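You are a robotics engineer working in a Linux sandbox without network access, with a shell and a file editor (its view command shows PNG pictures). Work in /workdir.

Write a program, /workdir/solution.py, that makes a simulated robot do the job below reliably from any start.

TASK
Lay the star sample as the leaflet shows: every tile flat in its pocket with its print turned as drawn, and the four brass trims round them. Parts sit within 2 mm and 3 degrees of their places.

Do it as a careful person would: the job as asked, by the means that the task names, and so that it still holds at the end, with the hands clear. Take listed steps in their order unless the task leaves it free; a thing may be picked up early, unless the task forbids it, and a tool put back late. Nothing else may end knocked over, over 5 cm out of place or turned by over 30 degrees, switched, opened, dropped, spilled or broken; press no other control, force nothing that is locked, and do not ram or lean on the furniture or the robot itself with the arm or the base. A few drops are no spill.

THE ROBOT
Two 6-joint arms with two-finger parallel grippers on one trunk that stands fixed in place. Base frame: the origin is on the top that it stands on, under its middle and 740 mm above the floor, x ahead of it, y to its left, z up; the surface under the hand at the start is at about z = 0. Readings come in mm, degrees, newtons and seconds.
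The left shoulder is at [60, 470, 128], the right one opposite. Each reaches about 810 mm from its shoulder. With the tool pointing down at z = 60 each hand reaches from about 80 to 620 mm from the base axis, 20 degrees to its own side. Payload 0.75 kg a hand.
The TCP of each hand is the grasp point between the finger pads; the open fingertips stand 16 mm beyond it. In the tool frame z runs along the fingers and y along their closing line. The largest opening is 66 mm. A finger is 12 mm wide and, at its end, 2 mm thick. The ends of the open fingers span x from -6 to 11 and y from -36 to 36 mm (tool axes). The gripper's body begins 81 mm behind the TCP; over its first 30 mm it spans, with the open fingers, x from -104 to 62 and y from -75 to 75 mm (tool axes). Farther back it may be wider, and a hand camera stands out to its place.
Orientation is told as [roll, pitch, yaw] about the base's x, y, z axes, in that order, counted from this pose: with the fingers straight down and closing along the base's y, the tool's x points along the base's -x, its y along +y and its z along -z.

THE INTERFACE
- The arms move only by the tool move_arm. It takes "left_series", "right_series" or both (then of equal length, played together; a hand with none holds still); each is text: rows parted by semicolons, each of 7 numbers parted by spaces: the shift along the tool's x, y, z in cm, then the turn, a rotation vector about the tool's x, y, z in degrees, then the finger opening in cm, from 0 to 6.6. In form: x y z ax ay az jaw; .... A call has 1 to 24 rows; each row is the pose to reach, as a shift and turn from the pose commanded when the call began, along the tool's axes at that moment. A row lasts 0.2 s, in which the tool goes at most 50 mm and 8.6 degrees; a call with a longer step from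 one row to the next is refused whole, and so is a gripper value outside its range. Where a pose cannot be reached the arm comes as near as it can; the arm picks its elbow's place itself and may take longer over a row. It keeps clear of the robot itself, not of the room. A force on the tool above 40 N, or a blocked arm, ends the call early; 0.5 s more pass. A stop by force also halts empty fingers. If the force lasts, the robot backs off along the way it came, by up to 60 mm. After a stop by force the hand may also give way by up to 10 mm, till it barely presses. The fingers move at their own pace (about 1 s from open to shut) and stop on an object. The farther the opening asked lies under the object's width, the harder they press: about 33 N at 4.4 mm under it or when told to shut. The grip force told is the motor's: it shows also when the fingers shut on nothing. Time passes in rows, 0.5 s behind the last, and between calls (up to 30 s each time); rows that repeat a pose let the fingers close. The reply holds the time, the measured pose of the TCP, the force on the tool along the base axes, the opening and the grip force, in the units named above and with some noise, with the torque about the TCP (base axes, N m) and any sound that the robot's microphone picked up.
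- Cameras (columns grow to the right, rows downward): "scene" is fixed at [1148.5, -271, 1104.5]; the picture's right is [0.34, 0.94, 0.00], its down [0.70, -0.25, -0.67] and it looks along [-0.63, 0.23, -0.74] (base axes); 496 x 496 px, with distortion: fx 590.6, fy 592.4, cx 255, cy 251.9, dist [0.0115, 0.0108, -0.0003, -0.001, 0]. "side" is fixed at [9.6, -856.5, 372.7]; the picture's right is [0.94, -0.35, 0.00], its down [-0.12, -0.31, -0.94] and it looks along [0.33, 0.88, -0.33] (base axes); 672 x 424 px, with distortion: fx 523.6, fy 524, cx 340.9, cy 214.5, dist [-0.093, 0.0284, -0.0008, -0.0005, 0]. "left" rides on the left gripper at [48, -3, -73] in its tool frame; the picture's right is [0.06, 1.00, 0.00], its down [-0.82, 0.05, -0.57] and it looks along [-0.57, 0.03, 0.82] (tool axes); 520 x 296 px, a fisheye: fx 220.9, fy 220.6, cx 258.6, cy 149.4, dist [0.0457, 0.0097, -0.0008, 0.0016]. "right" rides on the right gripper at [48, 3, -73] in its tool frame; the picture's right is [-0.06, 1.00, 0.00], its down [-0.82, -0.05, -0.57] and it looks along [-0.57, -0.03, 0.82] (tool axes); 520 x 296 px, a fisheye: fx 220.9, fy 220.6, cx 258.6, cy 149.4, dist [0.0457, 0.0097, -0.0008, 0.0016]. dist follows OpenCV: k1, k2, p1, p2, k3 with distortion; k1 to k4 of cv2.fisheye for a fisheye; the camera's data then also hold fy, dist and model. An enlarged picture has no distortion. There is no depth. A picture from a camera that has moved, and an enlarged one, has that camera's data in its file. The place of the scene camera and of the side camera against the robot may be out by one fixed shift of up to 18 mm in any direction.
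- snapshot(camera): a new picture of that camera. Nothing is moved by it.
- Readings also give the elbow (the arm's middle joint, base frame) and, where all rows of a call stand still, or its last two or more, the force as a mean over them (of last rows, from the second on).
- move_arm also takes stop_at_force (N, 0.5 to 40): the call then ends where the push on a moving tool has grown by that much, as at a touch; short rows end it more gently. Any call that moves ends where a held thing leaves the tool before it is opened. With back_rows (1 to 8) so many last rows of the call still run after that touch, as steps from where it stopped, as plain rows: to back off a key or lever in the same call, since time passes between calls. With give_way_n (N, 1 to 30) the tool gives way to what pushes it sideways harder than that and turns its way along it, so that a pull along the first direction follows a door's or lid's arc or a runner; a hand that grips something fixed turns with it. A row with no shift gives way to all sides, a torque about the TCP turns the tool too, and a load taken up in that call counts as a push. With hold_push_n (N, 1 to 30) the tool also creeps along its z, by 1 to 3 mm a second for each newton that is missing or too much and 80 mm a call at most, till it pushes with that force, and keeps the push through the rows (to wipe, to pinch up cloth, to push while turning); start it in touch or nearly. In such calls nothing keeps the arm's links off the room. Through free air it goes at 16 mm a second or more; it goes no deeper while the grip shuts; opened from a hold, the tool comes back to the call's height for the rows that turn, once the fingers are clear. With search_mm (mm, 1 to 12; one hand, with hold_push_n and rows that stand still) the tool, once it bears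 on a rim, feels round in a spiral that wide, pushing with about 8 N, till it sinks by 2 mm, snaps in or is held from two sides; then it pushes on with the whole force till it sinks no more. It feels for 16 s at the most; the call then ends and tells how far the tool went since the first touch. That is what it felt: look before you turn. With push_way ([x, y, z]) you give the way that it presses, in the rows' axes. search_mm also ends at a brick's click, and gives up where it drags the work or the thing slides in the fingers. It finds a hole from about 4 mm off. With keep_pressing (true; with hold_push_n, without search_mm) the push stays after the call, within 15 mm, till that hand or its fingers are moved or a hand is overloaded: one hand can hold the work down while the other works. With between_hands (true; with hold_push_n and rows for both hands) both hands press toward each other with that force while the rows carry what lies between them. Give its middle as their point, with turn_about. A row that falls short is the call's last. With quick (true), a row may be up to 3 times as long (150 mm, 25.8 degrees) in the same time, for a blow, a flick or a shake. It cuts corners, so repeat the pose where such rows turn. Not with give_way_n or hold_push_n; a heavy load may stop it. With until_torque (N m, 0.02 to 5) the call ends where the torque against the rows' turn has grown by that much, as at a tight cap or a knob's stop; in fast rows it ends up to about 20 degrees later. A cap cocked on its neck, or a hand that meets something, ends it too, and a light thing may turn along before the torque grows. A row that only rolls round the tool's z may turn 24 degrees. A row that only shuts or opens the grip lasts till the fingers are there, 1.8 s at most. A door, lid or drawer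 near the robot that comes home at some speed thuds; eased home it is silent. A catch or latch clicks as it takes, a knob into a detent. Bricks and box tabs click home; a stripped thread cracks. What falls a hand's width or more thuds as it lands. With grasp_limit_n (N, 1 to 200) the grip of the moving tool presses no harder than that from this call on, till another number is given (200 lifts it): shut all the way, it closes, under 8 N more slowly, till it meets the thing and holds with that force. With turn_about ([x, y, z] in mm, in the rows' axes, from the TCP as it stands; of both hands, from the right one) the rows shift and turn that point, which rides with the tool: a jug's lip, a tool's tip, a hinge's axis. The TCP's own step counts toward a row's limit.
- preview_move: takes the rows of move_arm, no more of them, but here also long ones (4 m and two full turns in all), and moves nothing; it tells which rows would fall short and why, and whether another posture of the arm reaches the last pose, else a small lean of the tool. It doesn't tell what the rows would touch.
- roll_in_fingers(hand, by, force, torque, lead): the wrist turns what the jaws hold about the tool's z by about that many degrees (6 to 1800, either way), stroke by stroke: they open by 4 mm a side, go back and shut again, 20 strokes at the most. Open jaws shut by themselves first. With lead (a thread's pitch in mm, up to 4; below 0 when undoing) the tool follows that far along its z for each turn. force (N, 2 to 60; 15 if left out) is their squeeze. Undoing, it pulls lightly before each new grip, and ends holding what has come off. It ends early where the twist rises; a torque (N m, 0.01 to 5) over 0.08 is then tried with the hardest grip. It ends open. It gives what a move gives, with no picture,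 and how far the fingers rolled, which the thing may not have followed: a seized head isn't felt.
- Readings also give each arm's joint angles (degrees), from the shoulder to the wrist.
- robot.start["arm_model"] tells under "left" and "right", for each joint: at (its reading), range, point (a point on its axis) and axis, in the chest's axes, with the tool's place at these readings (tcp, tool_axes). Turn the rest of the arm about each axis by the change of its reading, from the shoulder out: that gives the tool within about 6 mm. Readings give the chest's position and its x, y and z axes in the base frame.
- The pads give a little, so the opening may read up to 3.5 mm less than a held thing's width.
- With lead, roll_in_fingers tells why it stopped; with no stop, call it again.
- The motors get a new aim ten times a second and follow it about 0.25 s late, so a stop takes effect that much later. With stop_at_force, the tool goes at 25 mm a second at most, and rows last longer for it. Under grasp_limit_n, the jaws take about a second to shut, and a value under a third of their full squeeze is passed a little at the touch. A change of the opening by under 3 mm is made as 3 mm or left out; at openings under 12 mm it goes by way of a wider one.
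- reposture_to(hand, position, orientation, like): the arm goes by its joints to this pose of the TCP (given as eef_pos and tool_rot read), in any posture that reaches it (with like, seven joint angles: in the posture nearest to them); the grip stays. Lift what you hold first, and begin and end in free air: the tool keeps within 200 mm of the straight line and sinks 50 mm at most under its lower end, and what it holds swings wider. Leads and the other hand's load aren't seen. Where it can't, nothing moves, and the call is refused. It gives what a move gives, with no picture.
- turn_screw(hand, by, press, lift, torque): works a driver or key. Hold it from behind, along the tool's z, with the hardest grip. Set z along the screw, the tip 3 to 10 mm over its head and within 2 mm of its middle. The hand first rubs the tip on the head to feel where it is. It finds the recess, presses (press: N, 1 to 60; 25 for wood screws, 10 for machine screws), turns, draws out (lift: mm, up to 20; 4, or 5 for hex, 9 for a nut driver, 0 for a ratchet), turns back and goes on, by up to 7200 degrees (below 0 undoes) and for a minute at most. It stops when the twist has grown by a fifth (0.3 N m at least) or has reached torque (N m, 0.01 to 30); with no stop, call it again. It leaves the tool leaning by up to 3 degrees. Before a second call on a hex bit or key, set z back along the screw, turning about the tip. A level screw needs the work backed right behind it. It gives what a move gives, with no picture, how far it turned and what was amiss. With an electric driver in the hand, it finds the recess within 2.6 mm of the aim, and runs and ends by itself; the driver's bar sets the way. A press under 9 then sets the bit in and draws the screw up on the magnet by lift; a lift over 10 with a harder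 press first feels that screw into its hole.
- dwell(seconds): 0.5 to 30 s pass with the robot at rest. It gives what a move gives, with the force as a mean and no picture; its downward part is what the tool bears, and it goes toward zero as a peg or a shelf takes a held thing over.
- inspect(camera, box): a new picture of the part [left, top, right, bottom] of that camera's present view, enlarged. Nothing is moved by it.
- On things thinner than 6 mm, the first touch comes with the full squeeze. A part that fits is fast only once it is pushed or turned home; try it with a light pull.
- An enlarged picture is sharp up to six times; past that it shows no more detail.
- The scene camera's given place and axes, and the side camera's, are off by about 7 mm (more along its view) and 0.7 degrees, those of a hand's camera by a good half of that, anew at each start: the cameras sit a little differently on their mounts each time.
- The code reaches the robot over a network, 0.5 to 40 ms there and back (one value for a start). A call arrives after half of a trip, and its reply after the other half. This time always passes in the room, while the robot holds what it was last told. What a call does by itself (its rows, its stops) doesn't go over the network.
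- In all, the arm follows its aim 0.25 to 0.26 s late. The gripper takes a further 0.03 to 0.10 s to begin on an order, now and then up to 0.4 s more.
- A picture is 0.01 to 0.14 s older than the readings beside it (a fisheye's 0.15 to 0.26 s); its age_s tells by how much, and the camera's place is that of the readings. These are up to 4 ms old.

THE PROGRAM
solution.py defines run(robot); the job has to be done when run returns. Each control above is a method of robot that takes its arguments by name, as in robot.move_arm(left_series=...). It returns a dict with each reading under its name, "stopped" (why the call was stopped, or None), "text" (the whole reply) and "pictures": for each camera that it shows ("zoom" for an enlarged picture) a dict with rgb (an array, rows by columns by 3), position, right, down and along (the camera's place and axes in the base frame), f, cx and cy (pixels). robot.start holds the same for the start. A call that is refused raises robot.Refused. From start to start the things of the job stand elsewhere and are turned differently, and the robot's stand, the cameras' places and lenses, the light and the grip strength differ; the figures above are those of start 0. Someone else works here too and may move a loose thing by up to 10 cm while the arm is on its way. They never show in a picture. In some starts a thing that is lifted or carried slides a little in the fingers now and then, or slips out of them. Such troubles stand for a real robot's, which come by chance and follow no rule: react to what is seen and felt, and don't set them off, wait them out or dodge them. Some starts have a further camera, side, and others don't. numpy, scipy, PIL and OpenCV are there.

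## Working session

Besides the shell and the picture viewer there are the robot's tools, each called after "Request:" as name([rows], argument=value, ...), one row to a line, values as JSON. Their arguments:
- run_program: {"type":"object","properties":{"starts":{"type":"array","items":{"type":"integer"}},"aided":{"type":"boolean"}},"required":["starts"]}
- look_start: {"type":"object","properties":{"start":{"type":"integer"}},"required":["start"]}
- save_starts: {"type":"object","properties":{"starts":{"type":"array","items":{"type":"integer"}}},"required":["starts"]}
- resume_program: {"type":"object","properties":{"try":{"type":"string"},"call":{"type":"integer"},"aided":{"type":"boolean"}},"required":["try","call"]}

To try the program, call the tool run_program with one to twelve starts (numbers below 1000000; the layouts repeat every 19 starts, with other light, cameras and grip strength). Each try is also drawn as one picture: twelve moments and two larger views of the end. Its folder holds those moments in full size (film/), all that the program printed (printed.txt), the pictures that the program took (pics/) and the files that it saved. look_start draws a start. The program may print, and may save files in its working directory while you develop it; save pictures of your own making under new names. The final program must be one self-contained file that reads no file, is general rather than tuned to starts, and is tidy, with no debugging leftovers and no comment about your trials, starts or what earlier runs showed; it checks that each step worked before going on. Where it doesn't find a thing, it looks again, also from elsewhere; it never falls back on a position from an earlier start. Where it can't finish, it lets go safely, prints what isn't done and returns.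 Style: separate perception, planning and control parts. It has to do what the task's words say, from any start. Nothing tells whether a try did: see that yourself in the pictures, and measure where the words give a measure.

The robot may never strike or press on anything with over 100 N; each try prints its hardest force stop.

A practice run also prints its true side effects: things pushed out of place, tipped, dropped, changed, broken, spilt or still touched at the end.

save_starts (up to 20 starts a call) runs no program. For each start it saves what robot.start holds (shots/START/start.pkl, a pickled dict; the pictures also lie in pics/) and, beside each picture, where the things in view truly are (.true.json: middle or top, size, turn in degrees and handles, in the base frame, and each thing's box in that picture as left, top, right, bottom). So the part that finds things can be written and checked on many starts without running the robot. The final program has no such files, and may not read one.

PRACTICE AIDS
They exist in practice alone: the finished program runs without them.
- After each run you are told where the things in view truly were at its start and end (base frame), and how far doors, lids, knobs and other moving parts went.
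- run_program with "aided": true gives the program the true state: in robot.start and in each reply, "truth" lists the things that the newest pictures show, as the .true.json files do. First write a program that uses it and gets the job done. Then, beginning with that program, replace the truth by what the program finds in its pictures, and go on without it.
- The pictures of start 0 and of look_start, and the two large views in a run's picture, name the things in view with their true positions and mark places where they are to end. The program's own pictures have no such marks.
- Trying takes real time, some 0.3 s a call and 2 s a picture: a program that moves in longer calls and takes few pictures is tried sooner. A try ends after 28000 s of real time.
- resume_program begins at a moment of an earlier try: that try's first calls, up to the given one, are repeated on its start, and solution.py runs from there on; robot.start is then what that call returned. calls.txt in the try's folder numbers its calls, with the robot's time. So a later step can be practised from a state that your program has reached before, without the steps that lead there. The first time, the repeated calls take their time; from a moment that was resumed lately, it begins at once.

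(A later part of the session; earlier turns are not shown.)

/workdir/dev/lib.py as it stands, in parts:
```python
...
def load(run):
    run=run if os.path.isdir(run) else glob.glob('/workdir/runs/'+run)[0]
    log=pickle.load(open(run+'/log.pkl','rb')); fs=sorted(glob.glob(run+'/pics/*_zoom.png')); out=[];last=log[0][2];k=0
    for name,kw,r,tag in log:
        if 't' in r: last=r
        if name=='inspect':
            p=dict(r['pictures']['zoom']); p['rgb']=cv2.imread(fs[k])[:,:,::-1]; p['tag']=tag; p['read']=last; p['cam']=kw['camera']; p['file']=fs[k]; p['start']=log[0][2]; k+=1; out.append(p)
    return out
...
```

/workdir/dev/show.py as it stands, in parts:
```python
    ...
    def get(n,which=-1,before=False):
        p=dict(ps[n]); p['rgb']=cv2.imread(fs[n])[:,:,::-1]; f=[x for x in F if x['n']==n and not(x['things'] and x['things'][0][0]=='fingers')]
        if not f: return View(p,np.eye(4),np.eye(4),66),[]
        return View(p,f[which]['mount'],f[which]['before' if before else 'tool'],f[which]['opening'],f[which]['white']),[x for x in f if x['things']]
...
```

```bash
cd /workdir/dev; ls; cat au.py | head -60; cat t20.py; cat wrap.py; cat ed.py; cat show.py
```

```text
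an1.py
an2.py
an3.py
au.py
audit.py
b.sh
base.py
c1.py
c2.py
crop.py
e1.py
e10.py
e11.py
e2.py
e3.py
e4.py
e5.py
e6.py
e7.py
e8.py
e9.py
ed.py
f.sh
f1.py
fing.py
g1.pkl
g1.py
g1.txt
g2.py
gridfit0.py
j1.py
j2.pkl
j2.py
j3.py
j4.py
kin.py
lib.py
lib0.py
m1.py
m2.py
m3.py
mk019.py
mont.py
ms.py
multi.py
s1.py
show.py
src_v0
src_v1
src_v2
src_v3
src_v4
src_v5
st.py
st1.py
st10.py
st13.py
state.py
t1.py
t10.py
t11.py
t12.py
t13.py
t14.py
t15.py
t16.py
t17.py
t18.py
t19.py
t2.py
t20.py
t21.py
t3.py
t4.py
t5.py
t6.py
t7.py
t8.py
t9.py
tr.sh
u1.py
v1.py
wrap.py
x1.py
x2.py
x3.py
x4.py
x5.py
x6.py
x7.py
from show import *
import re
rows=[]
for run in sys.argv[1:]:
    d=glob.glob('/workdir/runs/'+run)[0]; get,N=views(d); F=pickle.load(open(d+'/fits.pkl','rb'))
    for k,n,m in re.findall(r'audit (\d) (\d+) (\d+)',open(d+'/dbg.txt').read()):
        k,n,m=int(k),int(n),int(m); v0,f=get(n); v,_=get(m); v.tool=v0.tool
        G=[P for kind,P,c,e in f[-1]['things'] if kind=='grid'][0]
        place=G@[s for s in leaflet() if s.kind=='trim'][k].pose
        cam=carry(inverse(place),v.camera[:3,3]); ang=np.degrees(np.arctan2(cam[2]-18,-cam[1]))
        u=np.arange(-20,14,0.05); x=np.arange(4,22,0.25)
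        pts=np.stack(np.meshgrid(u,x,[18.0],indexing='xy'),-1)[:,:,0][...,[1,0,2]]
        im=v.sample(v.project(carry(place,pts))); prof=im.mean(0)
        g=np.abs(np.gradient(cv2.GaussianBlur(np.log(prof+8)[None],(0,0),2)[0],axis=0)).sum(1)
        outer=u[(u>3)&(u<12)][g[(u>3)&(u<12)].argmax()]
        inner=u[(u>-9)&(u<-2)][g[(u>-9)&(u<-2)].argmax()]
        print(run,k,'elev %.0f inner %.2f outer %.2f width %.2f'%(ang,inner,outer,outer-inner))
        s=cv2.resize(np.clip(im*1.2,0,255).astype(np.uint8)[:36,:,::-1],None,fx=2,fy=1)
        for t in (-6,6): cv2.line(s,(int((t+20)*40),0),(int((t+20)*40),8),(0,0,255),1)
        cv2.putText(s,'%s %d'%(run[4:],k),(5,20),0,0.6,(0,0,255),2); rows.append(s); rows.append(np.zeros((2,s.shape[1],3),np.uint8))
cv2.imwrite('/workdir/view/a.png',np.vstack(rows))
from show import *
get,N=views('028_start18'); V=[]
for n in (224,225,226,227,244,261,263):
    v,f=get(n); g=[x for x in f if x['things'][0][0]=='grid'][-1]; v.tool=g['tool']; G=g['things'][0][1]; laid=[Thing(k,P) for k,P,c,e in g['things'][1:]]; V.append((n,v,laid))
    if n==225: P0=f[-1]['things'][0][1]
    print(n,carry(inverse(G),v.camera[:3,3]))
for roll in (0,15,-15,30,-30,180):
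  for dz in (0,-6):
    t=Thing('trim',raised(P0,dz)@pose((0,0,9))@pose(turn=(roll,0,0))@pose((0,0,-9)))
    for reach in (14,10,6,4,3,2):
        E=[Edges(v,t,v.cover(laid,2),reach) for n,v,laid in V]
        def res(x):
            keep=t.pose; t.pose=twisted(keep,x); r=np.concatenate([e.errors()[0]*np.sqrt(e.weight) for e in E]+[x/10]); t.pose=keep; return r
        t.pose=twisted(t.pose,least_squares(res,np.zeros(6),loss='cauchy',f_scale=reach/10).x)
    L=inverse(G)@t.pose
    print(roll,dz,carry(inverse(G),t.middle),L[2,:3],'bottom %.1f'%t.bottom,np.array([e.share() for e in E]))

# ---------------- development wrapper ----------------
import pickle, time, traceback
np.set_printoptions(precision=2, suppress=True, linewidth=200)
class Rec:
    def __init__(s, robot):
        s.robot = robot; s.log = [('start', {}, s.strip(robot.start), None)]; s.start = robot.start; s.Refused = robot.Refused; s.tag = None; s.npic = 0; s.fits = []; s.t = 0
    def strip(s, r):
        d = dict(r); d['pictures'] = {c: {k: v for k, v in p.items() if k != 'rgb'} for c, p in r.get('pictures', {}).items()}
        d.pop('text', None)
        return d
    def __getattr__(s, name):
        def f(**kw):
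            r = getattr(s.robot, name)(**kw)
            if name == 'inspect': s.npic += 1
            s.t = r.get('t', s.t)
            s.log.append((name, kw, s.strip(r), s.tag)); return r
        return f
    def save(s): pickle.dump(s.log, open('log.pkl', 'wb')); pickle.dump(s.fits, open('fits.pkl', 'wb'))
REC = None
def dbg(*a):
    with open('dbg.txt', 'a') as f: print('[%d p%d t%.0f]' % (len(REC.log) - 1, REC.npic - 1, REC.t), *a, file=f)
    if str(a[0])[:3].isupper(): print('[%d]' % (len(REC.log) - 1), *[str(x)[:90] for x in a])
STATES = {}
def checkpoint(bench):
    robots = [a.robot for a in bench.arms]
    def plain(x):
        if isinstance(x, Thing): return (x.kind, x.pose, x.spread, x.rough)
    STATES[len(REC.log) - 1] = pickle.dumps(dict(arms=[{k: v for k, v in vars(a).items() if k in ('offsets', 'drift', 'sag', 'slack', 'mounts', 'mount_error', 'white', 'opening', 'command')} for a in bench.arms],
        grid=bench.grid.pose, loose=[plain(p) for p in bench.loose], laid=[plain(s.part) for s in bench.slots], busy=bench.arms.index(bench.busy) if bench.busy else None, start={k: REC.start[k] for k in ('arm_model', 'chest position')}, boards=bench.boards))
    pickle.dump(STATES, open('states.pkl', 'wb'))
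def restore(robot, text):
    import base64
    d = pickle.loads(base64.b64decode(text)); robot.start = {**d['start'], **robot.start}; robot.log[0][2].update(d['start']); job = Job(robot); bench = job.bench
    def thing(x):
        if x: t = Thing(x[0], x[1]); t.spread = x[2]; t.rough = len(x) > 3 and x[3]; return t
    for a, v in zip(bench.arms, d['arms']): vars(a).update(v)
    bench.grid.pose, bench.loose, bench.busy = d['grid'], [thing(x) for x in d['loose']], None if d['busy'] is None else bench.arms[d['busy']]
    bench.boards = d['boards']
    for s, x in zip(bench.slots, d['laid']): s.part = thing(x)
    return job
_look = Arm.look
def look(self, *a, **k):
    v = _look(self, *a, **k); v.number = REC.npic - 1; v.side = self.side; v.white = self.white; return v
Arm.look = look
_fit = fit
def fit(view, things, *a, **k):
    before = view.tool.copy(); f = _fit(view, things, *a, **k)
    REC.fits.append(dict(n=getattr(view, 'number', -1), side=getattr(view, 'side', None), white=getattr(view, 'white', None), before=before, tool=view.tool.copy(), mount=view.mount, opening=view.opening, things=[(t.kind, t.pose.copy(), f[t].count(), f[t].expected) for t in things]))
    return f
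_run = globals().get('experiment') or run
def run(robot):
    global REC
    REC = Rec(robot); t0 = time.process_time()
    try: _run(REC)
    except Exception: print(traceback.format_exc())
    finally: print('cpu %.0f s, sim %.0f s, calls %d, pictures %d' % (time.process_time() - t0, REC.t, len(REC.log), REC.npic)); REC.save()
_look2 = Arm.look
def look2(self, *a, **k):
    v = _look2(self, *a, **k); REC.fits.append(dict(n=v.number, side=v.side, white=v.white, before=v.tool, tool=v.tool, mount=v.mount, opening=v.opening, things=[], hold=self.load.pose if self.load else None)); return v
Arm.look = look2
def sub(f,a,b,n=1):
    import glob
    f=glob.glob('/workdir/src/'+f+'*')[0] if '/' not in f else f
    s=open(f).read(); assert a in s,(f,a); open(f,'w').write(s.replace(a,b) if n==0 else s.replace(a,b,n))
def cut(f,a,b,new):
    """replace from the start of a up to (not including) b"""
    import glob
    f=glob.glob('/workdir/src/'+f+'*')[0] if '/' not in f else f
    s=open(f).read(); i=s.index(a); j=s.index(b,i+1) if b else len(s); open(f,'w').write(s[:i]+new+s[j:])
from lib import *
def views(run):
    run=run if os.path.isdir(run) else glob.glob('/workdir/runs/'+run)[0]
    log=pickle.load(open(run+'/log.pkl','rb')); fs=sorted(glob.glob(run+'/pics/*_zoom.png'),key=lambda f:int(os.path.basename(f).split('_')[0])); F=pickle.load(open(run+'/fits.pkl','rb'))
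    ps=[r['pictures']['zoom'] for n,k,r,t in log if n=='inspect']
    def get(n,which=-1,before=False):
        p=dict(ps[n]); p['rgb']=cv2.imread(fs[n])[:,:,::-1]; f=[x for x in F if x['n']==n and not(x['things'] and x['things'][0][0]=='fingers')]
        if not f: return View(p,np.eye(4),np.eye(4),66),[]
        return View(p,f[which]['mount'],f[which]['before' if before else 'tool'],f[which]['opening'],f[which]['white']),[x for x in f if x['things']]
    return get,len(ps)
def picture(get,n,s=1.0,raw=False):
    v,f=get(n); im=draw(v,{},s)
    for x in ([] if raw else f[-2:] if len(f)<6 else f):
        v.tool=x['tool']
        for kind,P,c,e in x['things']:
            t=Thing(kind,P); sh=t.shape; Q=carry(P,sh.point); sight=unit(v.camera[:3,3]-Q)@P[:3,:3]; use=((sh.first*sight).sum(1)>sh.grazing)!=((sh.second*sight).sum(1)>sh.grazing); use&=v.in_camera(Q)[:,2]>10
            col=dict(centre=(0,0,255),point=(0,255,0),corner=(255,0,255),trim=(255,255,0),grid=(0,255,255)).get(kind)
            for a in v.project(Q[use]):
                if np.abs(a).max()<2000: cv2.circle(im,tuple((((a+.5)*s-.5)*16).astype(int)),10,col,-1,cv2.LINE_AA,4)
    cv2.putText(im,str(n),(5,20),0,0.7,(0,0,255),2); return im
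if __name__=='__main__':
    get,N=views(sys.argv[1]); ns=sys.argv[2:]
    mont([picture(get,int(n.strip('r')),raw='r' in n) for n in ns],min(len(ns),3 if len(ns)!=4 else 2),'a')
```

```bash
cd /workdir/dev; python3 au.py 028_start{40,22,24,25,26,28,29,30,31} 2>&1 | tail -40; cp -r ../src src_v6
```

```text
028_start40 0 elev 45 inner -5.40 outer 5.85 width 11.25
028_start40 1 elev 44 inner -5.45 outer 5.70 width 11.15
028_start40 2 elev 46 inner -5.90 outer 5.40 width 11.30
028_start40 3 elev 44 inner -5.15 outer 5.95 width 11.10
028_start22 0 elev 47 inner -5.30 outer 6.10 width 11.40
028_start22 1 elev 47 inner -6.55 outer 5.60 width 12.15
028_start22 2 elev 45 inner -4.95 outer 6.20 width 11.15
028_start22 3 elev 48 inner -6.30 outer 5.05 width 11.35
028_start24 0 elev 45 inner -5.75 outer 5.70 width 11.45
028_start24 1 elev 46 inner -5.75 outer 6.70 width 12.45
028_start24 2 elev 45 inner -4.10 outer 7.20 width 11.30
028_start24 3 elev 45 inner -5.95 outer 5.40 width 11.35
028_start25 0 elev 46 inner -6.60 outer 4.75 width 11.35
028_start25 1 elev 46 inner -5.65 outer 5.45 width 11.10
028_start25 2 elev 47 inner -5.10 outer 6.10 width 11.20
028_start25 3 elev 46 inner -5.05 outer 6.20 width 11.25
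028_start26 0 elev 42 inner -6.55 outer 5.05 width 11.60
028_start26 1 elev 42 inner -5.20 outer 5.95 width 11.15
028_start26 2 elev 45 inner -4.55 outer 6.80 width 11.35
028_start26 3 elev 43 inner -5.30 outer 5.75 width 11.05
028_start28 0 elev 44 inner -4.70 outer 6.90 width 11.60
028_start28 1 elev 45 inner -5.70 outer 5.50 width 11.20
028_start28 2 elev 44 inner -5.45 outer 6.05 width 11.50
028_start28 3 elev 46 inner -6.25 outer 5.05 width 11.30
028_start29 0 elev 44 inner -5.25 outer 6.25 width 11.50
028_start29 1 elev 43 inner -4.45 outer 6.80 width 11.25
028_start29 2 elev 44 inner -6.00 outer 5.25 width 11.25
028_start29 3 elev 44 inner -4.85 outer 6.65 width 11.50
028_start30 0 elev 47 inner -4.75 outer 6.75 width 11.50
028_start30 1 elev 46 inner -5.60 outer 5.65 width 11.25
028_start30 2 elev 44 inner -5.80 outer 5.55 width 11.35
028_start30 3 elev 46 inner -5.15 outer 5.90 width 11.05
028_start31 0 elev 46 inner -4.75 outer 6.80 width 11.55
028_start31 1 elev 46 inner -4.50 outer 6.75 width 11.25
028_start31 2 elev 43 inner -6.00 outer 5.30 width 11.30
028_start31 3 elev 45 inner -5.20 outer 5.90 width 11.10
```

View /workdir/view/a.png

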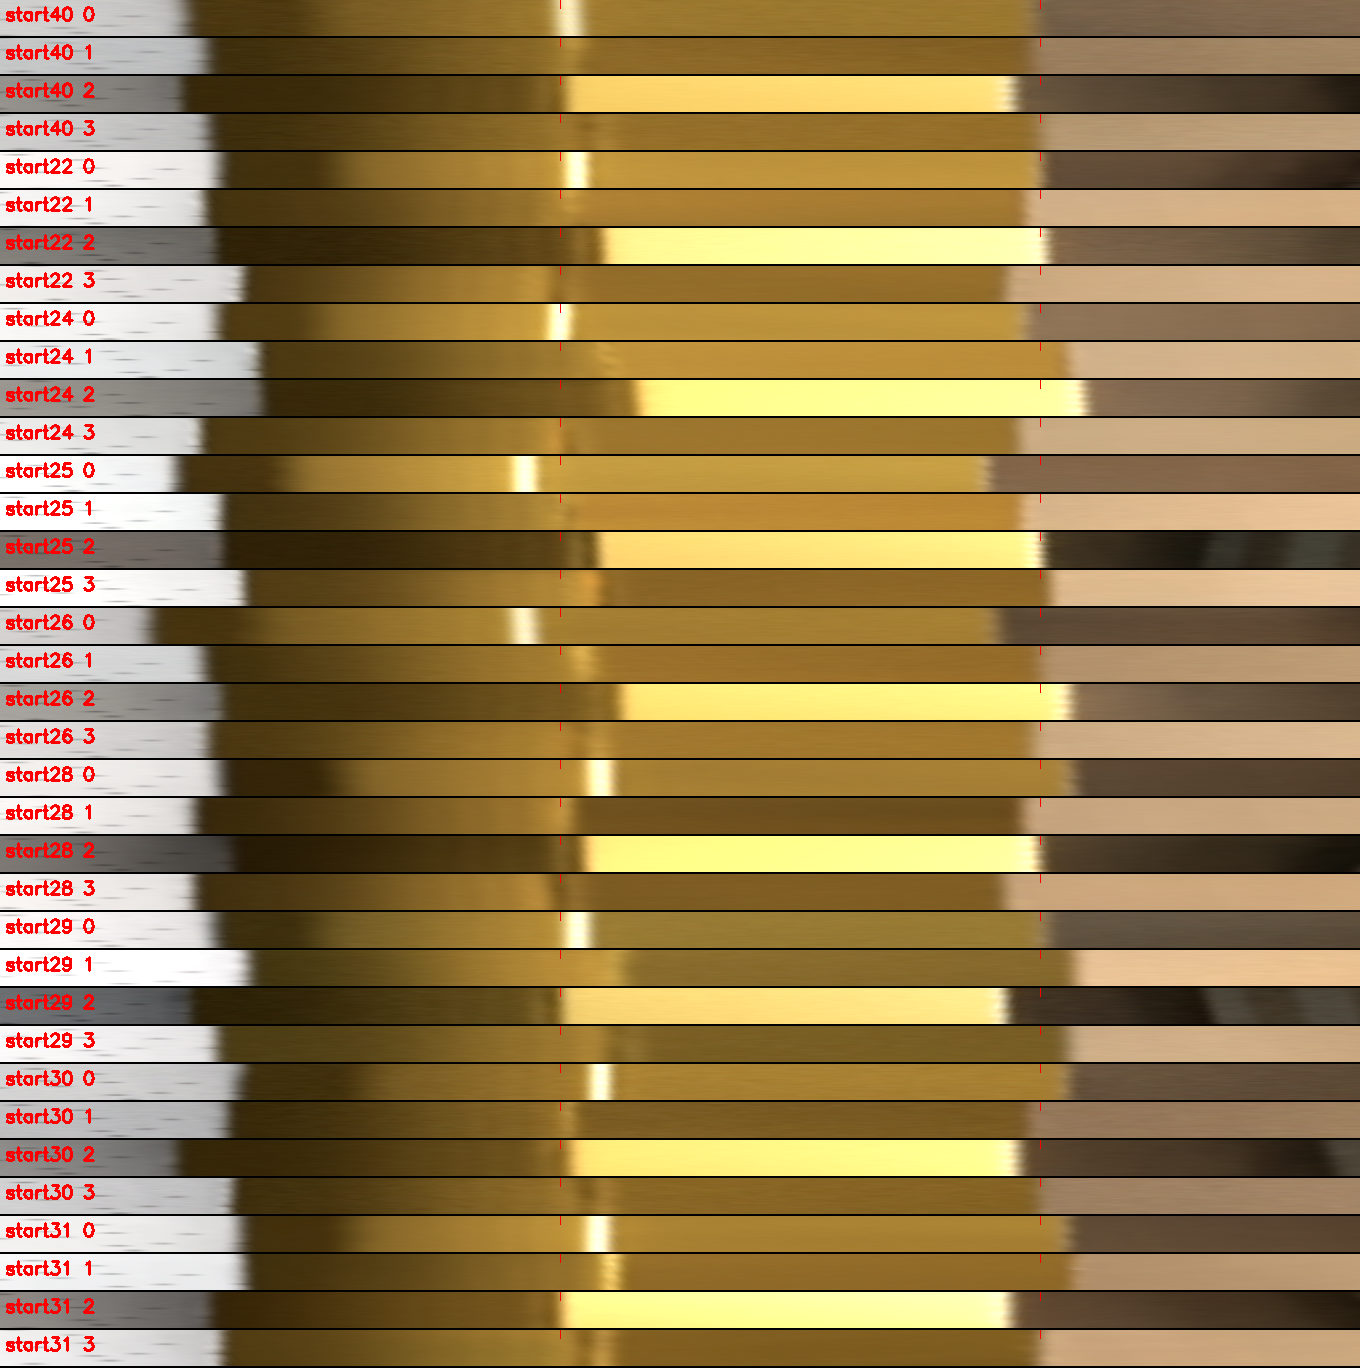

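```bash
cd /workdir/dev; cat audit.py; for s in 22 24; do echo == $s; grep -E "the trim of|misfit|pushed|audit|SEATED|MISHAP" ../runs/028_start$s/dbg.txt | tail -32 | cut -c1-220; done
```

```text
def audit(job):
    b = job.bench
    for k, slot in enumerate(s for s in b.slots if s.kind == 'trim' and s.part):
        place = b.grid.pose @ slot.pose
        try:
            choices = []
            for arm in b.busy_first:
                for lean in (0, 10, -10, 18):
                    tool = tool_pose(carry(place, (0, -112, 130)), yaw_of(place) + 90, lean) @ pose(-CAMERA_PLACE)
                    choices.append((strain(arm, tool) + abs(lean) / 5 + (arm is not b.busy), arm, tool))
            arm, tool = cheapest(choices)
            view = b.view_from(arm, tool); b.sight_grid(arm, view, 1.5); n = view.number
            u = arm.robot.snapshot(camera=arm.side)['pictures'][arm.side]
            d = view.in_camera(carry(place, (0, 0, 18))); r = np.hypot(d[0], d[1]); th = np.arctan2(r, d[2]); px = np.array([u['cx'], u['cy']]) + u['f'] * th * d[:2] / r
            box = tuple(int(v) for v in (*(px - 40), *(px + 40))); arm.look(box)
            dbg('audit', k, n, REC.npic - 1)
        except Exception as e: dbg('audit failed', k, repr(e))
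    b.use(None)
_finish = Job.finish
def finish(self):
    _finish(self)
    if len(self.open_slots()) < 4: audit(self)
Job.finish = finish
== 22
[51 p18 t100]    misfit [0.45 0.89] [ 0.72  0.64 -0.84  0.65 -1.09 -0.03] grid 1.00 [-0.57 -0.6   0.84  0.07]
[75 p28 t132]    misfit [0.41 0.63] [ 0.44  0.48 -0.3   1.08 -0.67  0.64] grid 1.00 [ 0.24  0.1   0.24 -0.04]
[98 p38 t162]    misfit [0.43 0.44] [ 0.47 -0.02 -1.46  0.73 -0.4   0.07] grid 0.98 [-0.28  0.17 -0.07  0.05]
[123 p49 t194]    misfit [0.46 0.32] [ 0.19  0.22 -0.22  0.85  0.18 -0.45] grid 0.96 [-0.37 -0.04  0.73 -0.05]
[142 p57 t221]    misfit [0.37 0.61] [-0.12  0.54 -0.22  0.43 -0.37 -0.08] grid 1.00 [-0.88 -0.4  -0.13  0.13]
[168 p69 t249]    misfit [0.38 0.38] [-0.35  0.36  0.27 -0.15  0.23  0.01] grid 0.96 [-0.37 -0.51  0.13 -0.03]
[202 p83 t294]    misfit [0.56 0.65] [ 0.44  0.67 -0.13  0.82  0.3  -0.09] grid 1.00 [-0.12  0.28  1.74  0.09]
[227 p94 t325]    misfit [0.95 0.85] [-0.84  0.75 -0.08  0.64 -0.46  0.04] grid 0.98 [-0.73 -0.67  0.13  0.06]
[247 p102 t355]    misfit [0.33 0.22] [ 0.09 -0.26 -0.74 -0.43 -0.07 -0.15] grid 0.90 [-0.9  -1.37 -0.14  0.03]
[274 p113 t394]    misfit [0.8  0.47] [ 0.54  0.35  0.19  0.16  0.1  -0.43] grid 0.96 [-1.   -0.68 -0.07  0.01]
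[297 p122 t429]    misfit [0.55 0.53] [ 0.2  -0.31 -0.32  0.09  0.89 -0.17] grid 0.91 [-0.28  0.29  0.2  -0.08]
[318 p131 t456]    misfit [0.62 0.74] [-0.14  0.41  0.35 -0.75  0.46 -0.3 ] grid 0.90 [ 0.13 -0.53  0.17  0.01]
[342 p142 t480]    misfit [0.66 0.14] [ 0.56 -0.25 -0.38 -0.45  0.22  0.07] grid 0.84 [ 0.01  0.08 -0.51  0.01]
[364 p151 t510]    misfit [0.67 0.19] [-0.33 -0.28 -0.25 -1.18 -0.29 -0.11] grid 0.91 [-0.06  0.4   0.07  0.05]
[387 p161 t541]    misfit [0.82 0.16] [ 0.66  0.23 -0.04  0.79  0.46  0.1 ] grid 0.90 [-0.37  0.56 -0.35  0.04]
[413 p172 t578]    misfit [0.8  0.69] [ 0.4   0.54 -1.56  0.08 -0.51  0.48] grid 0.75 [-0.34 -0.96 -0.81  0.09]
[423 p176 t602] left the trim of step 6 at (0, 114) mm from the grid's middle from [303.88 370.78  10.68] yaw 180 lean 10 gap 7.0 shift 0 slot yaw -174
[451 p190 t634]       pushed [-0.34  1.06 -0.62 -0.41  0.24  0.04] held 0.95 seen [-0.18 -0.27 -0.3  -0.03 -0.28 -0.06] -> [-0.05 -0.19 -0.14 -0.21] grid 0.77 [-0.07  0.03 -0.09 -0.04] bottom 16.0 [ 1.4 -0.2 -1.9]
[456 p191 t647]    misfit [1.05 1.01] [-0.37  0.73 -0.34 -0.01  0.52 -0.02] grid 0.87 [-0.41  0.01 -0.09 -0.02]
[456 p191 t647] left the trim of step 6 at (114, -0) mm from the grid's middle from [341.93 401.59  10.62] yaw 180 lean 18 gap 7.0 shift 0 slot yaw 96
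[497 p210 t700]       pushed [0.5  0.52 1.77 0.28 0.39 0.07] held 1.00 seen [ 0.01 -0.13 -0.52  0.02 -0.34 -0.15] -> [-0.04 -0.04 -0.2  -0.27] grid 0.68 [ 0.48 -0.24 -0.34 -0.01] bottom 13.6 [-1.2  1.8 -3.6]
[503 p211 t715]    misfit [0.83 0.38] [-0.29  0.29 -0.11 -0.    0.51  0.11] grid 0.98 [ 0.06 -0.01  0.01 -0.01]
[503 p211 t715] right the trim of step 6 at (-114, 0) mm from the grid's middle from [ 342.41 -330.75   10.51] yaw 180 lean 0 gap 7.0 shift 0 slot yaw -84
[531 p224 t752]       pushed [0.22 0.76 0.02 0.32 0.04 0.05] held 0.76 seen [ 0.01 -0.17 -0.06 -0.03 -0.08 -0.07] -> [ 0.01 -0.15 -0.03  0.  ] grid 0.87 [-0.   -0.41 -0.02 -0.01] bottom 15.3 [-0.3 -2.  -1.3]
[536 p225 t765]    misfit [0.91 0.61] [ 0.34  0.23 -0.17 -0.   -0.47 -0.35] grid 0.85 [0.15 0.07 0.07 0.  ]
[536 p225 t765] right the trim of step 6 at (-0, -114) mm from the grid's middle from [ 437.19 -377.76   10.81] yaw 0 lean 0 gap 7.0 shift 0 slot yaw -174
[571 p242 t805]       pushed [-0.64 -0.55  0.09 -0.8   0.21 -0.61] held 0.99 seen [ 0.23 -0.24  0.37 -0.03  0.49 -0.71] -> [ 0.16 -0.18  0.29  0.33] grid 0.78 [-0.09  0.03 -0.09  0.  ] bottom 14.6 [ 0.2 -0.8 -0.8]
[576 p243 t818]    misfit [0.13 0.77] [-0.    0.54  0.18 -0.   -0.02  0.07] grid 0.88 [-0.06  0.1  -0.    0.  ]
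[590 p247 t857] audit 0 246 247
[595 p249 t867] audit 1 248 249
[603 p251 t884] audit 2 250 251
[610 p253 t897] audit 3 252 253
== 24
[174 p70 t273] MISHAP a point part is not where it was
[198 p79 t312] MISHAP the hand has come down on something
[229 p89 t355]    misfit [0.65 0.25] [ 0.58  0.07 -0.01 -0.5  -0.24  0.14] grid 0.94 [ 0.3   0.09 -0.02 -0.02]
[258 p102 t387]    misfit [0.2 0.2] [ 0.02  0.04  0.72 -0.02  0.16  0.05] grid 0.89 [-0.15 -1.04 -0.55 -0.1 ]
[286 p114 t423]    misfit [0.11 0.77] [ 0.01 -0.54  0.1   0.09 -0.75  0.02] grid 0.88 [ 0.3  -0.6  -0.02 -0.02]
[309 p123 t459]    misfit [0.32 0.37] [-0.23 -0.04  0.53  0.03  0.17 -0.02] grid 0.96 [ 0.03 -0.15 -0.15  0.04]
[329 p131 t489]    misfit [0.5  0.17] [ 0.42 -0.    0.24 -0.94  0.39  0.09] grid 0.92 [-0.52  0.01  0.26  0.02]
[347 p139 t510]    misfit [0.62 0.68] [ 0.8  -0.45 -0.71  0.35 -1.22 -0.22] grid 0.86 [ 0.24  0.11 -0.22 -0.12]
[374 p151 t544]    misfit [0.38 0.34] [-0.25  0.2   0.01  0.31 -0.18  0.17] grid 0.93 [-1.36  1.1   0.35  0.08]
[397 p160 t577]    misfit [0.77 0.4 ] [-0.52 -0.29  0.1  -0.15 -0.85  0.21] grid 0.95 [ 0.25  0.34 -0.66  0.1 ]
[421 p170 t609]    misfit [0.55 0.36] [-0.39  0.33  0.19  0.35 -0.47 -0.15] grid 0.99 [-0.89  0.27 -0.35 -0.15]
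[443 p179 t638]    misfit [1.28 0.1 ] [ 1.16 -0.12  0.39 -0.03 -0.23 -0.13] grid 0.87 [ 1.   -0.31 -0.06  0.22]
[453 p183 t660] left the trim of step 6 at (0, 114) mm from the grid's middle from [335.76 410.23  11.72] yaw 0 lean 0 gap 7.0 shift 0 slot yaw 7
[507 p210 t707] MISHAP the hand does not settle
[520 p212 t729] left the trim of step 6 at (114, -0) mm from the grid's middle from [335.86 411.43  11.76] yaw 180 lean 18 gap 7.0 shift 0 slot yaw 97
[554 p228 t775]       pushed [ 0.48  0.5   0.52 -0.58  0.2   0.28] held 0.98 seen [ 0.33  0.08 -0.28  0.01  0.17 -0.12] -> [ 0.02  0.07 -0.03  0.04] grid 0.80 [-0.02 -0.18  0.22  0.02] bottom 13.9 [-1.7  0.5 -1.2]
[560 p229 t790]    misfit [1.36 0.5 ] [ 0.57  0.4   0.17 -0.   -0.71 -0.22] grid 0.97 [0.   0.02 0.02 0.  ]
[560 p229 t790] left the trim of step 6 at (0, 114) mm from the grid's middle from [338.43 363.74  11.8 ] yaw 0 lean 10 gap 7.0 shift 0 slot yaw 7
[617 p257 t840] MISHAP the hand does not settle
[630 p259 t861] left the trim of step 6 at (0, 114) mm from the grid's middle from [339.24 364.92  11.95] yaw 180 lean 0 gap 7.0 shift 0 slot yaw -173
[669 p278 t902]       pushed [-0.61  0.86  0.07 -0.27  0.01  0.08] held 0.99 seen [ 0.24 -0.19  0.11 -0.04  0.44 -0.06] -> [ 0.1  -0.19  0.15  0.23] grid 0.68 [ 0.11  0.01 -0.07 -0.03] bottom 14.1 [-0.7  0.5 -1. ]
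[674 p279 t915]    misfit [0.89 0.52] [-0.29  0.34  0.26 -0.    0.42  0.17] grid 0.86 [ 0.21 -0.15 -0.01 -0.  ]
[674 p279 t915] right the trim of step 6 at (-114, 0) mm from the grid's middle from [ 370.01 -333.58   12.87] yaw 0 lean 0 gap 7.0 shift 0 slot yaw 97
[705 p294 t951]       pushed [ 0.04 -0.57 -0.78  0.74 -0.22 -0.15] held 0.98 seen [-0.46  0.08 -2.01  0.01 -1.22 -0.07] -> [-0.61  0.04 -1.41 -1.32] grid 0.77 [ 0.09 -0.08  0.06  0.01] bottom 18.3 [ 1.  -0.1 -0.9]
[709 p295 t958]    misfit [0.4  0.26] [ 0.16  0.09 -0.1   0.   -0.18 -0.15] grid 0.91 [0.13 0.16 0.09 0.01]
[709 p295 t958] right the trim of step 6 at (-0, -114) mm from the grid's middle from [ 338.93 -376.07   12.35] yaw 180 lean 0 gap 7.0 shift 0 slot yaw 7
[739 p310 t991]       pushed [ 0.66  0.17 -0.56  1.05  0.14  0.01] held 0.96 seen [-0.2   0.26 -0.61  0.04 -0.32  0.17] -> [-0.1   0.23 -0.22 -0.2 ] grid 0.79 [-0.14  0.36 -0.3   0.03] bottom 16.0 [ 1.8  1.9 -1.1]
[743 p311 t998]    misfit [0.09 0.57] [ 0.    0.41  0.14 -0.    0.02 -0.05] grid 0.88 [ 0.09  0.13 -0.02  0.  ]
[757 p315 t1037] audit 0 314 315
[762 p317 t1047] audit 1 316 317
[770 p319 t1064] audit 2 318 319
[777 p321 t1076] audit 3 320 321
```

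```bash
cd /workdir; grep -l -i "trim" -r shots start0 --include=*.true.json | head; python3 - <<'E'
import json,glob
names=set()
for f in glob.glob('/workdir/**/*.true.json',recursive=True):
    d=json.load(open(f))
    for t in (d if isinstance(d,list) else d.get('things',[])): names.add(t.get('name'))
print(names)
E
cat dev/t18.py; cat dev/lib.py; cat dev/x6.py; cat dev/st.py; cat dev/b.sh; cat dev/multi.py; ls runs | tail -40
```

```text
{'centre tile', 'corner tile', 'tile setting grid', 'point tile'}
# find_tiles on the survey views, old against new
from show import *
old={}
for f in sorted(glob.glob('/workdir/dev/src_v4/[a-d]_*.py')): exec(open(f).read(),old)
for run in sys.argv[1:]:
    get,N=views(run); out=[]
    for n in (9,10):
        v,f=get(n); mid=v.tool[:3,3]+(110,0,0); a=find_tiles(v,mid,240); b=old['find_tiles'](v,mid,240)
        sh=[refine_loose(v,t,[],[2.5],1.0,1.0).share() for t in a if t.kind=='corner']
        out.append('%d/%d %s z %s / %s'%(len(a),len(b),np.array(sh),np.array([t.position[2] for t in a if t.kind=='corner']).round(),np.array([t.position[2] for t in b if t.kind=='corner']).round()))
    print(run,*out,sep=' | ')
import glob,pickle,sys,os,time
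def dbg(*a): print(*a)
for _f in sorted(glob.glob('/workdir/src/[a-z]_*.py')): exec(compile(open(_f).read(),_f,'exec'))
from mont import mont
from scipy.optimize import least_squares
np.set_printoptions(precision=2,suppress=True,linewidth=200)
def load(run):
    run=run if os.path.isdir(run) else glob.glob('/workdir/runs/'+run)[0]
    log=pickle.load(open(run+'/log.pkl','rb')); fs=sorted(glob.glob(run+'/pics/*_zoom.png')); out=[];last=log[0][2];k=0
    for name,kw,r,tag in log:
        if 't' in r: last=r
        if name=='inspect':
            p=dict(r['pictures']['zoom']); p['rgb']=cv2.imread(fs[k])[:,:,::-1]; p['tag']=tag; p['read']=last; p['cam']=kw['camera']; p['file']=fs[k]; p['start']=log[0][2]; k+=1; out.append(p)
    return out
def read_pose(r,side): return frame(r[side+'_eef_pos'],Rotation.from_euler('xyz',r[side+'_tool_rot'],degrees=True).as_matrix()@TOOL_DOWN)
def mkview(p,fix=np.eye(4),white=(1,1,1)):
    T=read_pose(p['read'],p['cam']); C=frame(p['position'],np.array([p['right'],p['down'],p['along']]).T)
    return View(p,fix@inverse(T)@C,T,p['read'][p['cam']+'_grip_width'],white)
def draw(view,found,s=1.5,gamma=0.7):
    im=cv2.resize((255*np.clip(view.rgb[:,:,::-1]/255,0,1)**gamma).astype(np.uint8),None,fx=s,fy=s,interpolation=cv2.INTER_CUBIC)
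    for e in found.values():
        err,_,pts=e.errors(); u=view.project(pts)
        for a,b,r in zip(u,e.pixels,err):
            c=(0,255,0) if abs(r)<0.6 else (0,255,255) if abs(r)<1.2 else (0,0,255)
            cv2.circle(im,tuple((((a+.5)*s-.5)*16).astype(int)),16,c,-1,cv2.LINE_AA,4)
    return im
RUNS=sorted(glob.glob('/workdir/runs/009_*'))
import json
def dataset(tags):
    """yields (K, side, tag, view with predicted tool, truth things)"""
    OUT=pickle.load(open('/workdir/dev/g1.pkl','rb'))
    for run in RUNS:
        K=run.split('start')[1]; tr=json.load(open(f'/workdir/shots/{K}/pics/000_scene.true.json'))['things']; ps=load(run)
        G=pose((*tr[0]['centre'][:2],0),(0,0,wrapped(tr[0]['yaw'],90)))
        for side in ('left','right'):
            os_=[o for o in OUT if o['K']==K and o['side']==side]; ch=Chain(ps[0]['start'],side); fix=os_[0]['fix']
            A=[];b=[]
            for o in os_:
                T,J=ch.forward(o['q']); d=ch.solve(o['T'],o['q'])-o['q']; W=np.diag([1,1,1,3,3,3.]); A.append(W@J); b.append(W@J@d)
            off=np.linalg.lstsq(np.vstack(A),np.concatenate(b),rcond=None)[0]
            p0=[p for p in ps if p['file']==os_[0]['file']][0]; v=mkview(p0,fix); v.tool=os_[0]['T']
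            X=carry(G,[((i-1.5)*53,(j-1.5)*53,14) for i in range(4) for j in range(4)]); X=X[v.shows(X,v.cover([]),30)]
            w=np.median(v.sample(v.project(X)[None])[0],0); lum=w.mean(); w=w/w.mean()
            for p in ps:
                if p['cam']==side and p['tag'] in tags:
                    v=mkview(p,fix,w); q=ch.solve(v.tool,np.array(p['read'][side+'_joint angles'])[Chain.JOINTS]); v.tool=ch.place(q+off); v.white=w; v.lum=lum; v.G=G
                    yield K,side,p['tag'],v,tr
def overlay(v,things,s=1.0):
    im=draw(v,{},s)
    for t in things:
        sh=t.shape; P=carry(t.pose,sh.point); sight=unit(v.camera[:3,3]-P)@t.pose[:3,:3]; use=((sh.first*sight).sum(1)>sh.grazing)!=((sh.second*sight).sum(1)>sh.grazing); use&=v.in_camera(P)[:,2]>10
        c=dict(centre=(0,0,255),point=(0,255,0),corner=(255,0,255),trim=(255,255,0),grid=(0,255,255)).get(t.kind,(255,255,255))
        for a in v.project(P[use]): cv2.circle(im,tuple((((a+.5)*s-.5)*16).astype(int)),10,c,-1,cv2.LINE_AA,4)
    return im
def joint_log(run,side):
    """per move call: (index, rows of commanded joints, joints before, joints after)"""
    log=pickle.load(open(run+'/log.pkl','rb')); ch=Chain(log[0][2],side); C=read_pose(log[0][2],side); out=[]
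    def jq(r): return ch.solve(read_pose(r,side),np.array(r[side+'_joint angles'])[Chain.JOINTS])
    q=jq(log[0][2])
    for i,(name,kw,r,tag) in enumerate(log):
        if name=='reposture_to' and kw['hand']==side: C=frame(kw['position'],Rotation.from_euler('xyz',kw['orientation'],degrees=True).as_matrix()@TOOL_DOWN); q=jq(r)
        if name=='move_arm' and side+'_series' in kw:
            rows=np.array([[float(v) for v in x.split()] for x in kw[side+'_series'].split(';')]); P=[C@pose(x[:3]*10,x[3:6]) for x in rows]; C=P[-1]; q1=jq(r)
            out.append((i,np.array([ch.solve(p,q1) for p in P[-4:]]),q,q1,r)); q=q1
    return out

def carry_on(job):
    job.bench.calibrate = job.bench.survey = lambda: None
    try: job.lay_sample()
    except Mishap as mishap: print('Giving up', mishap); job.trouble = mishap
    job.finish()
def experiment(robot):
    job = restore(robot, STATE)
    if job.bench.busy is None:
        for arm in job.bench.arms: arm.reseat(job.bench.parking(arm))
    carry_on(job)
import pickle,sys,glob,base64,numpy as np
np.set_printoptions(precision=1,suppress=True)
run=glob.glob('/workdir/runs/'+sys.argv[1])[0]; S=pickle.load(open(run+'/states.pkl','rb'))
print(list(S))
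for k in sys.argv[2:]:
    d=pickle.loads(S[int(k)]); print(k,[(x[0],x[1][:3,3].round(1).tolist(),round(np.degrees(np.arctan2(x[1][1,0],x[1][0,0]))),x[3]) for x in d['loose']])
    open('state.py','w').write('STATE = %r\n'%base64.b64encode(S[int(k)]).decode())
#!/bin/sh
cd /workdir/dev; cat ../src/[a-z]_*.py "$@" wrap.py > ../solution.py; python3 -m py_compile ../solution.py
from show import *
ims=[]
for a in sys.argv[1:]:
    run,ns=a.split(':'); get,N=views(run)
    ims+=[picture(get,int(n.strip('r')),raw='r' in n) for n in ns.split(',')]
mont(ims,min(len(ims),3 if len(ims)!=4 else 2),'a')
019_start13
019_start3
020_start13
021_start13
022_start1
023_start10
023_start3
023_start5
023_start6
024_start11
024_start12
024_start3
024_start6
024_start7
024_start9
025_start19
025_start20
025_start21
025_start23
025_start27
025_start32
026_start0
027_start19
027_start23
027_start27
027_start33
027_start34
027_start35
028_start18
028_start22
028_start24
028_start25
028_start26
028_start28
028_start29
028_start30
028_start31
028_start36
028_start39
028_start40
```

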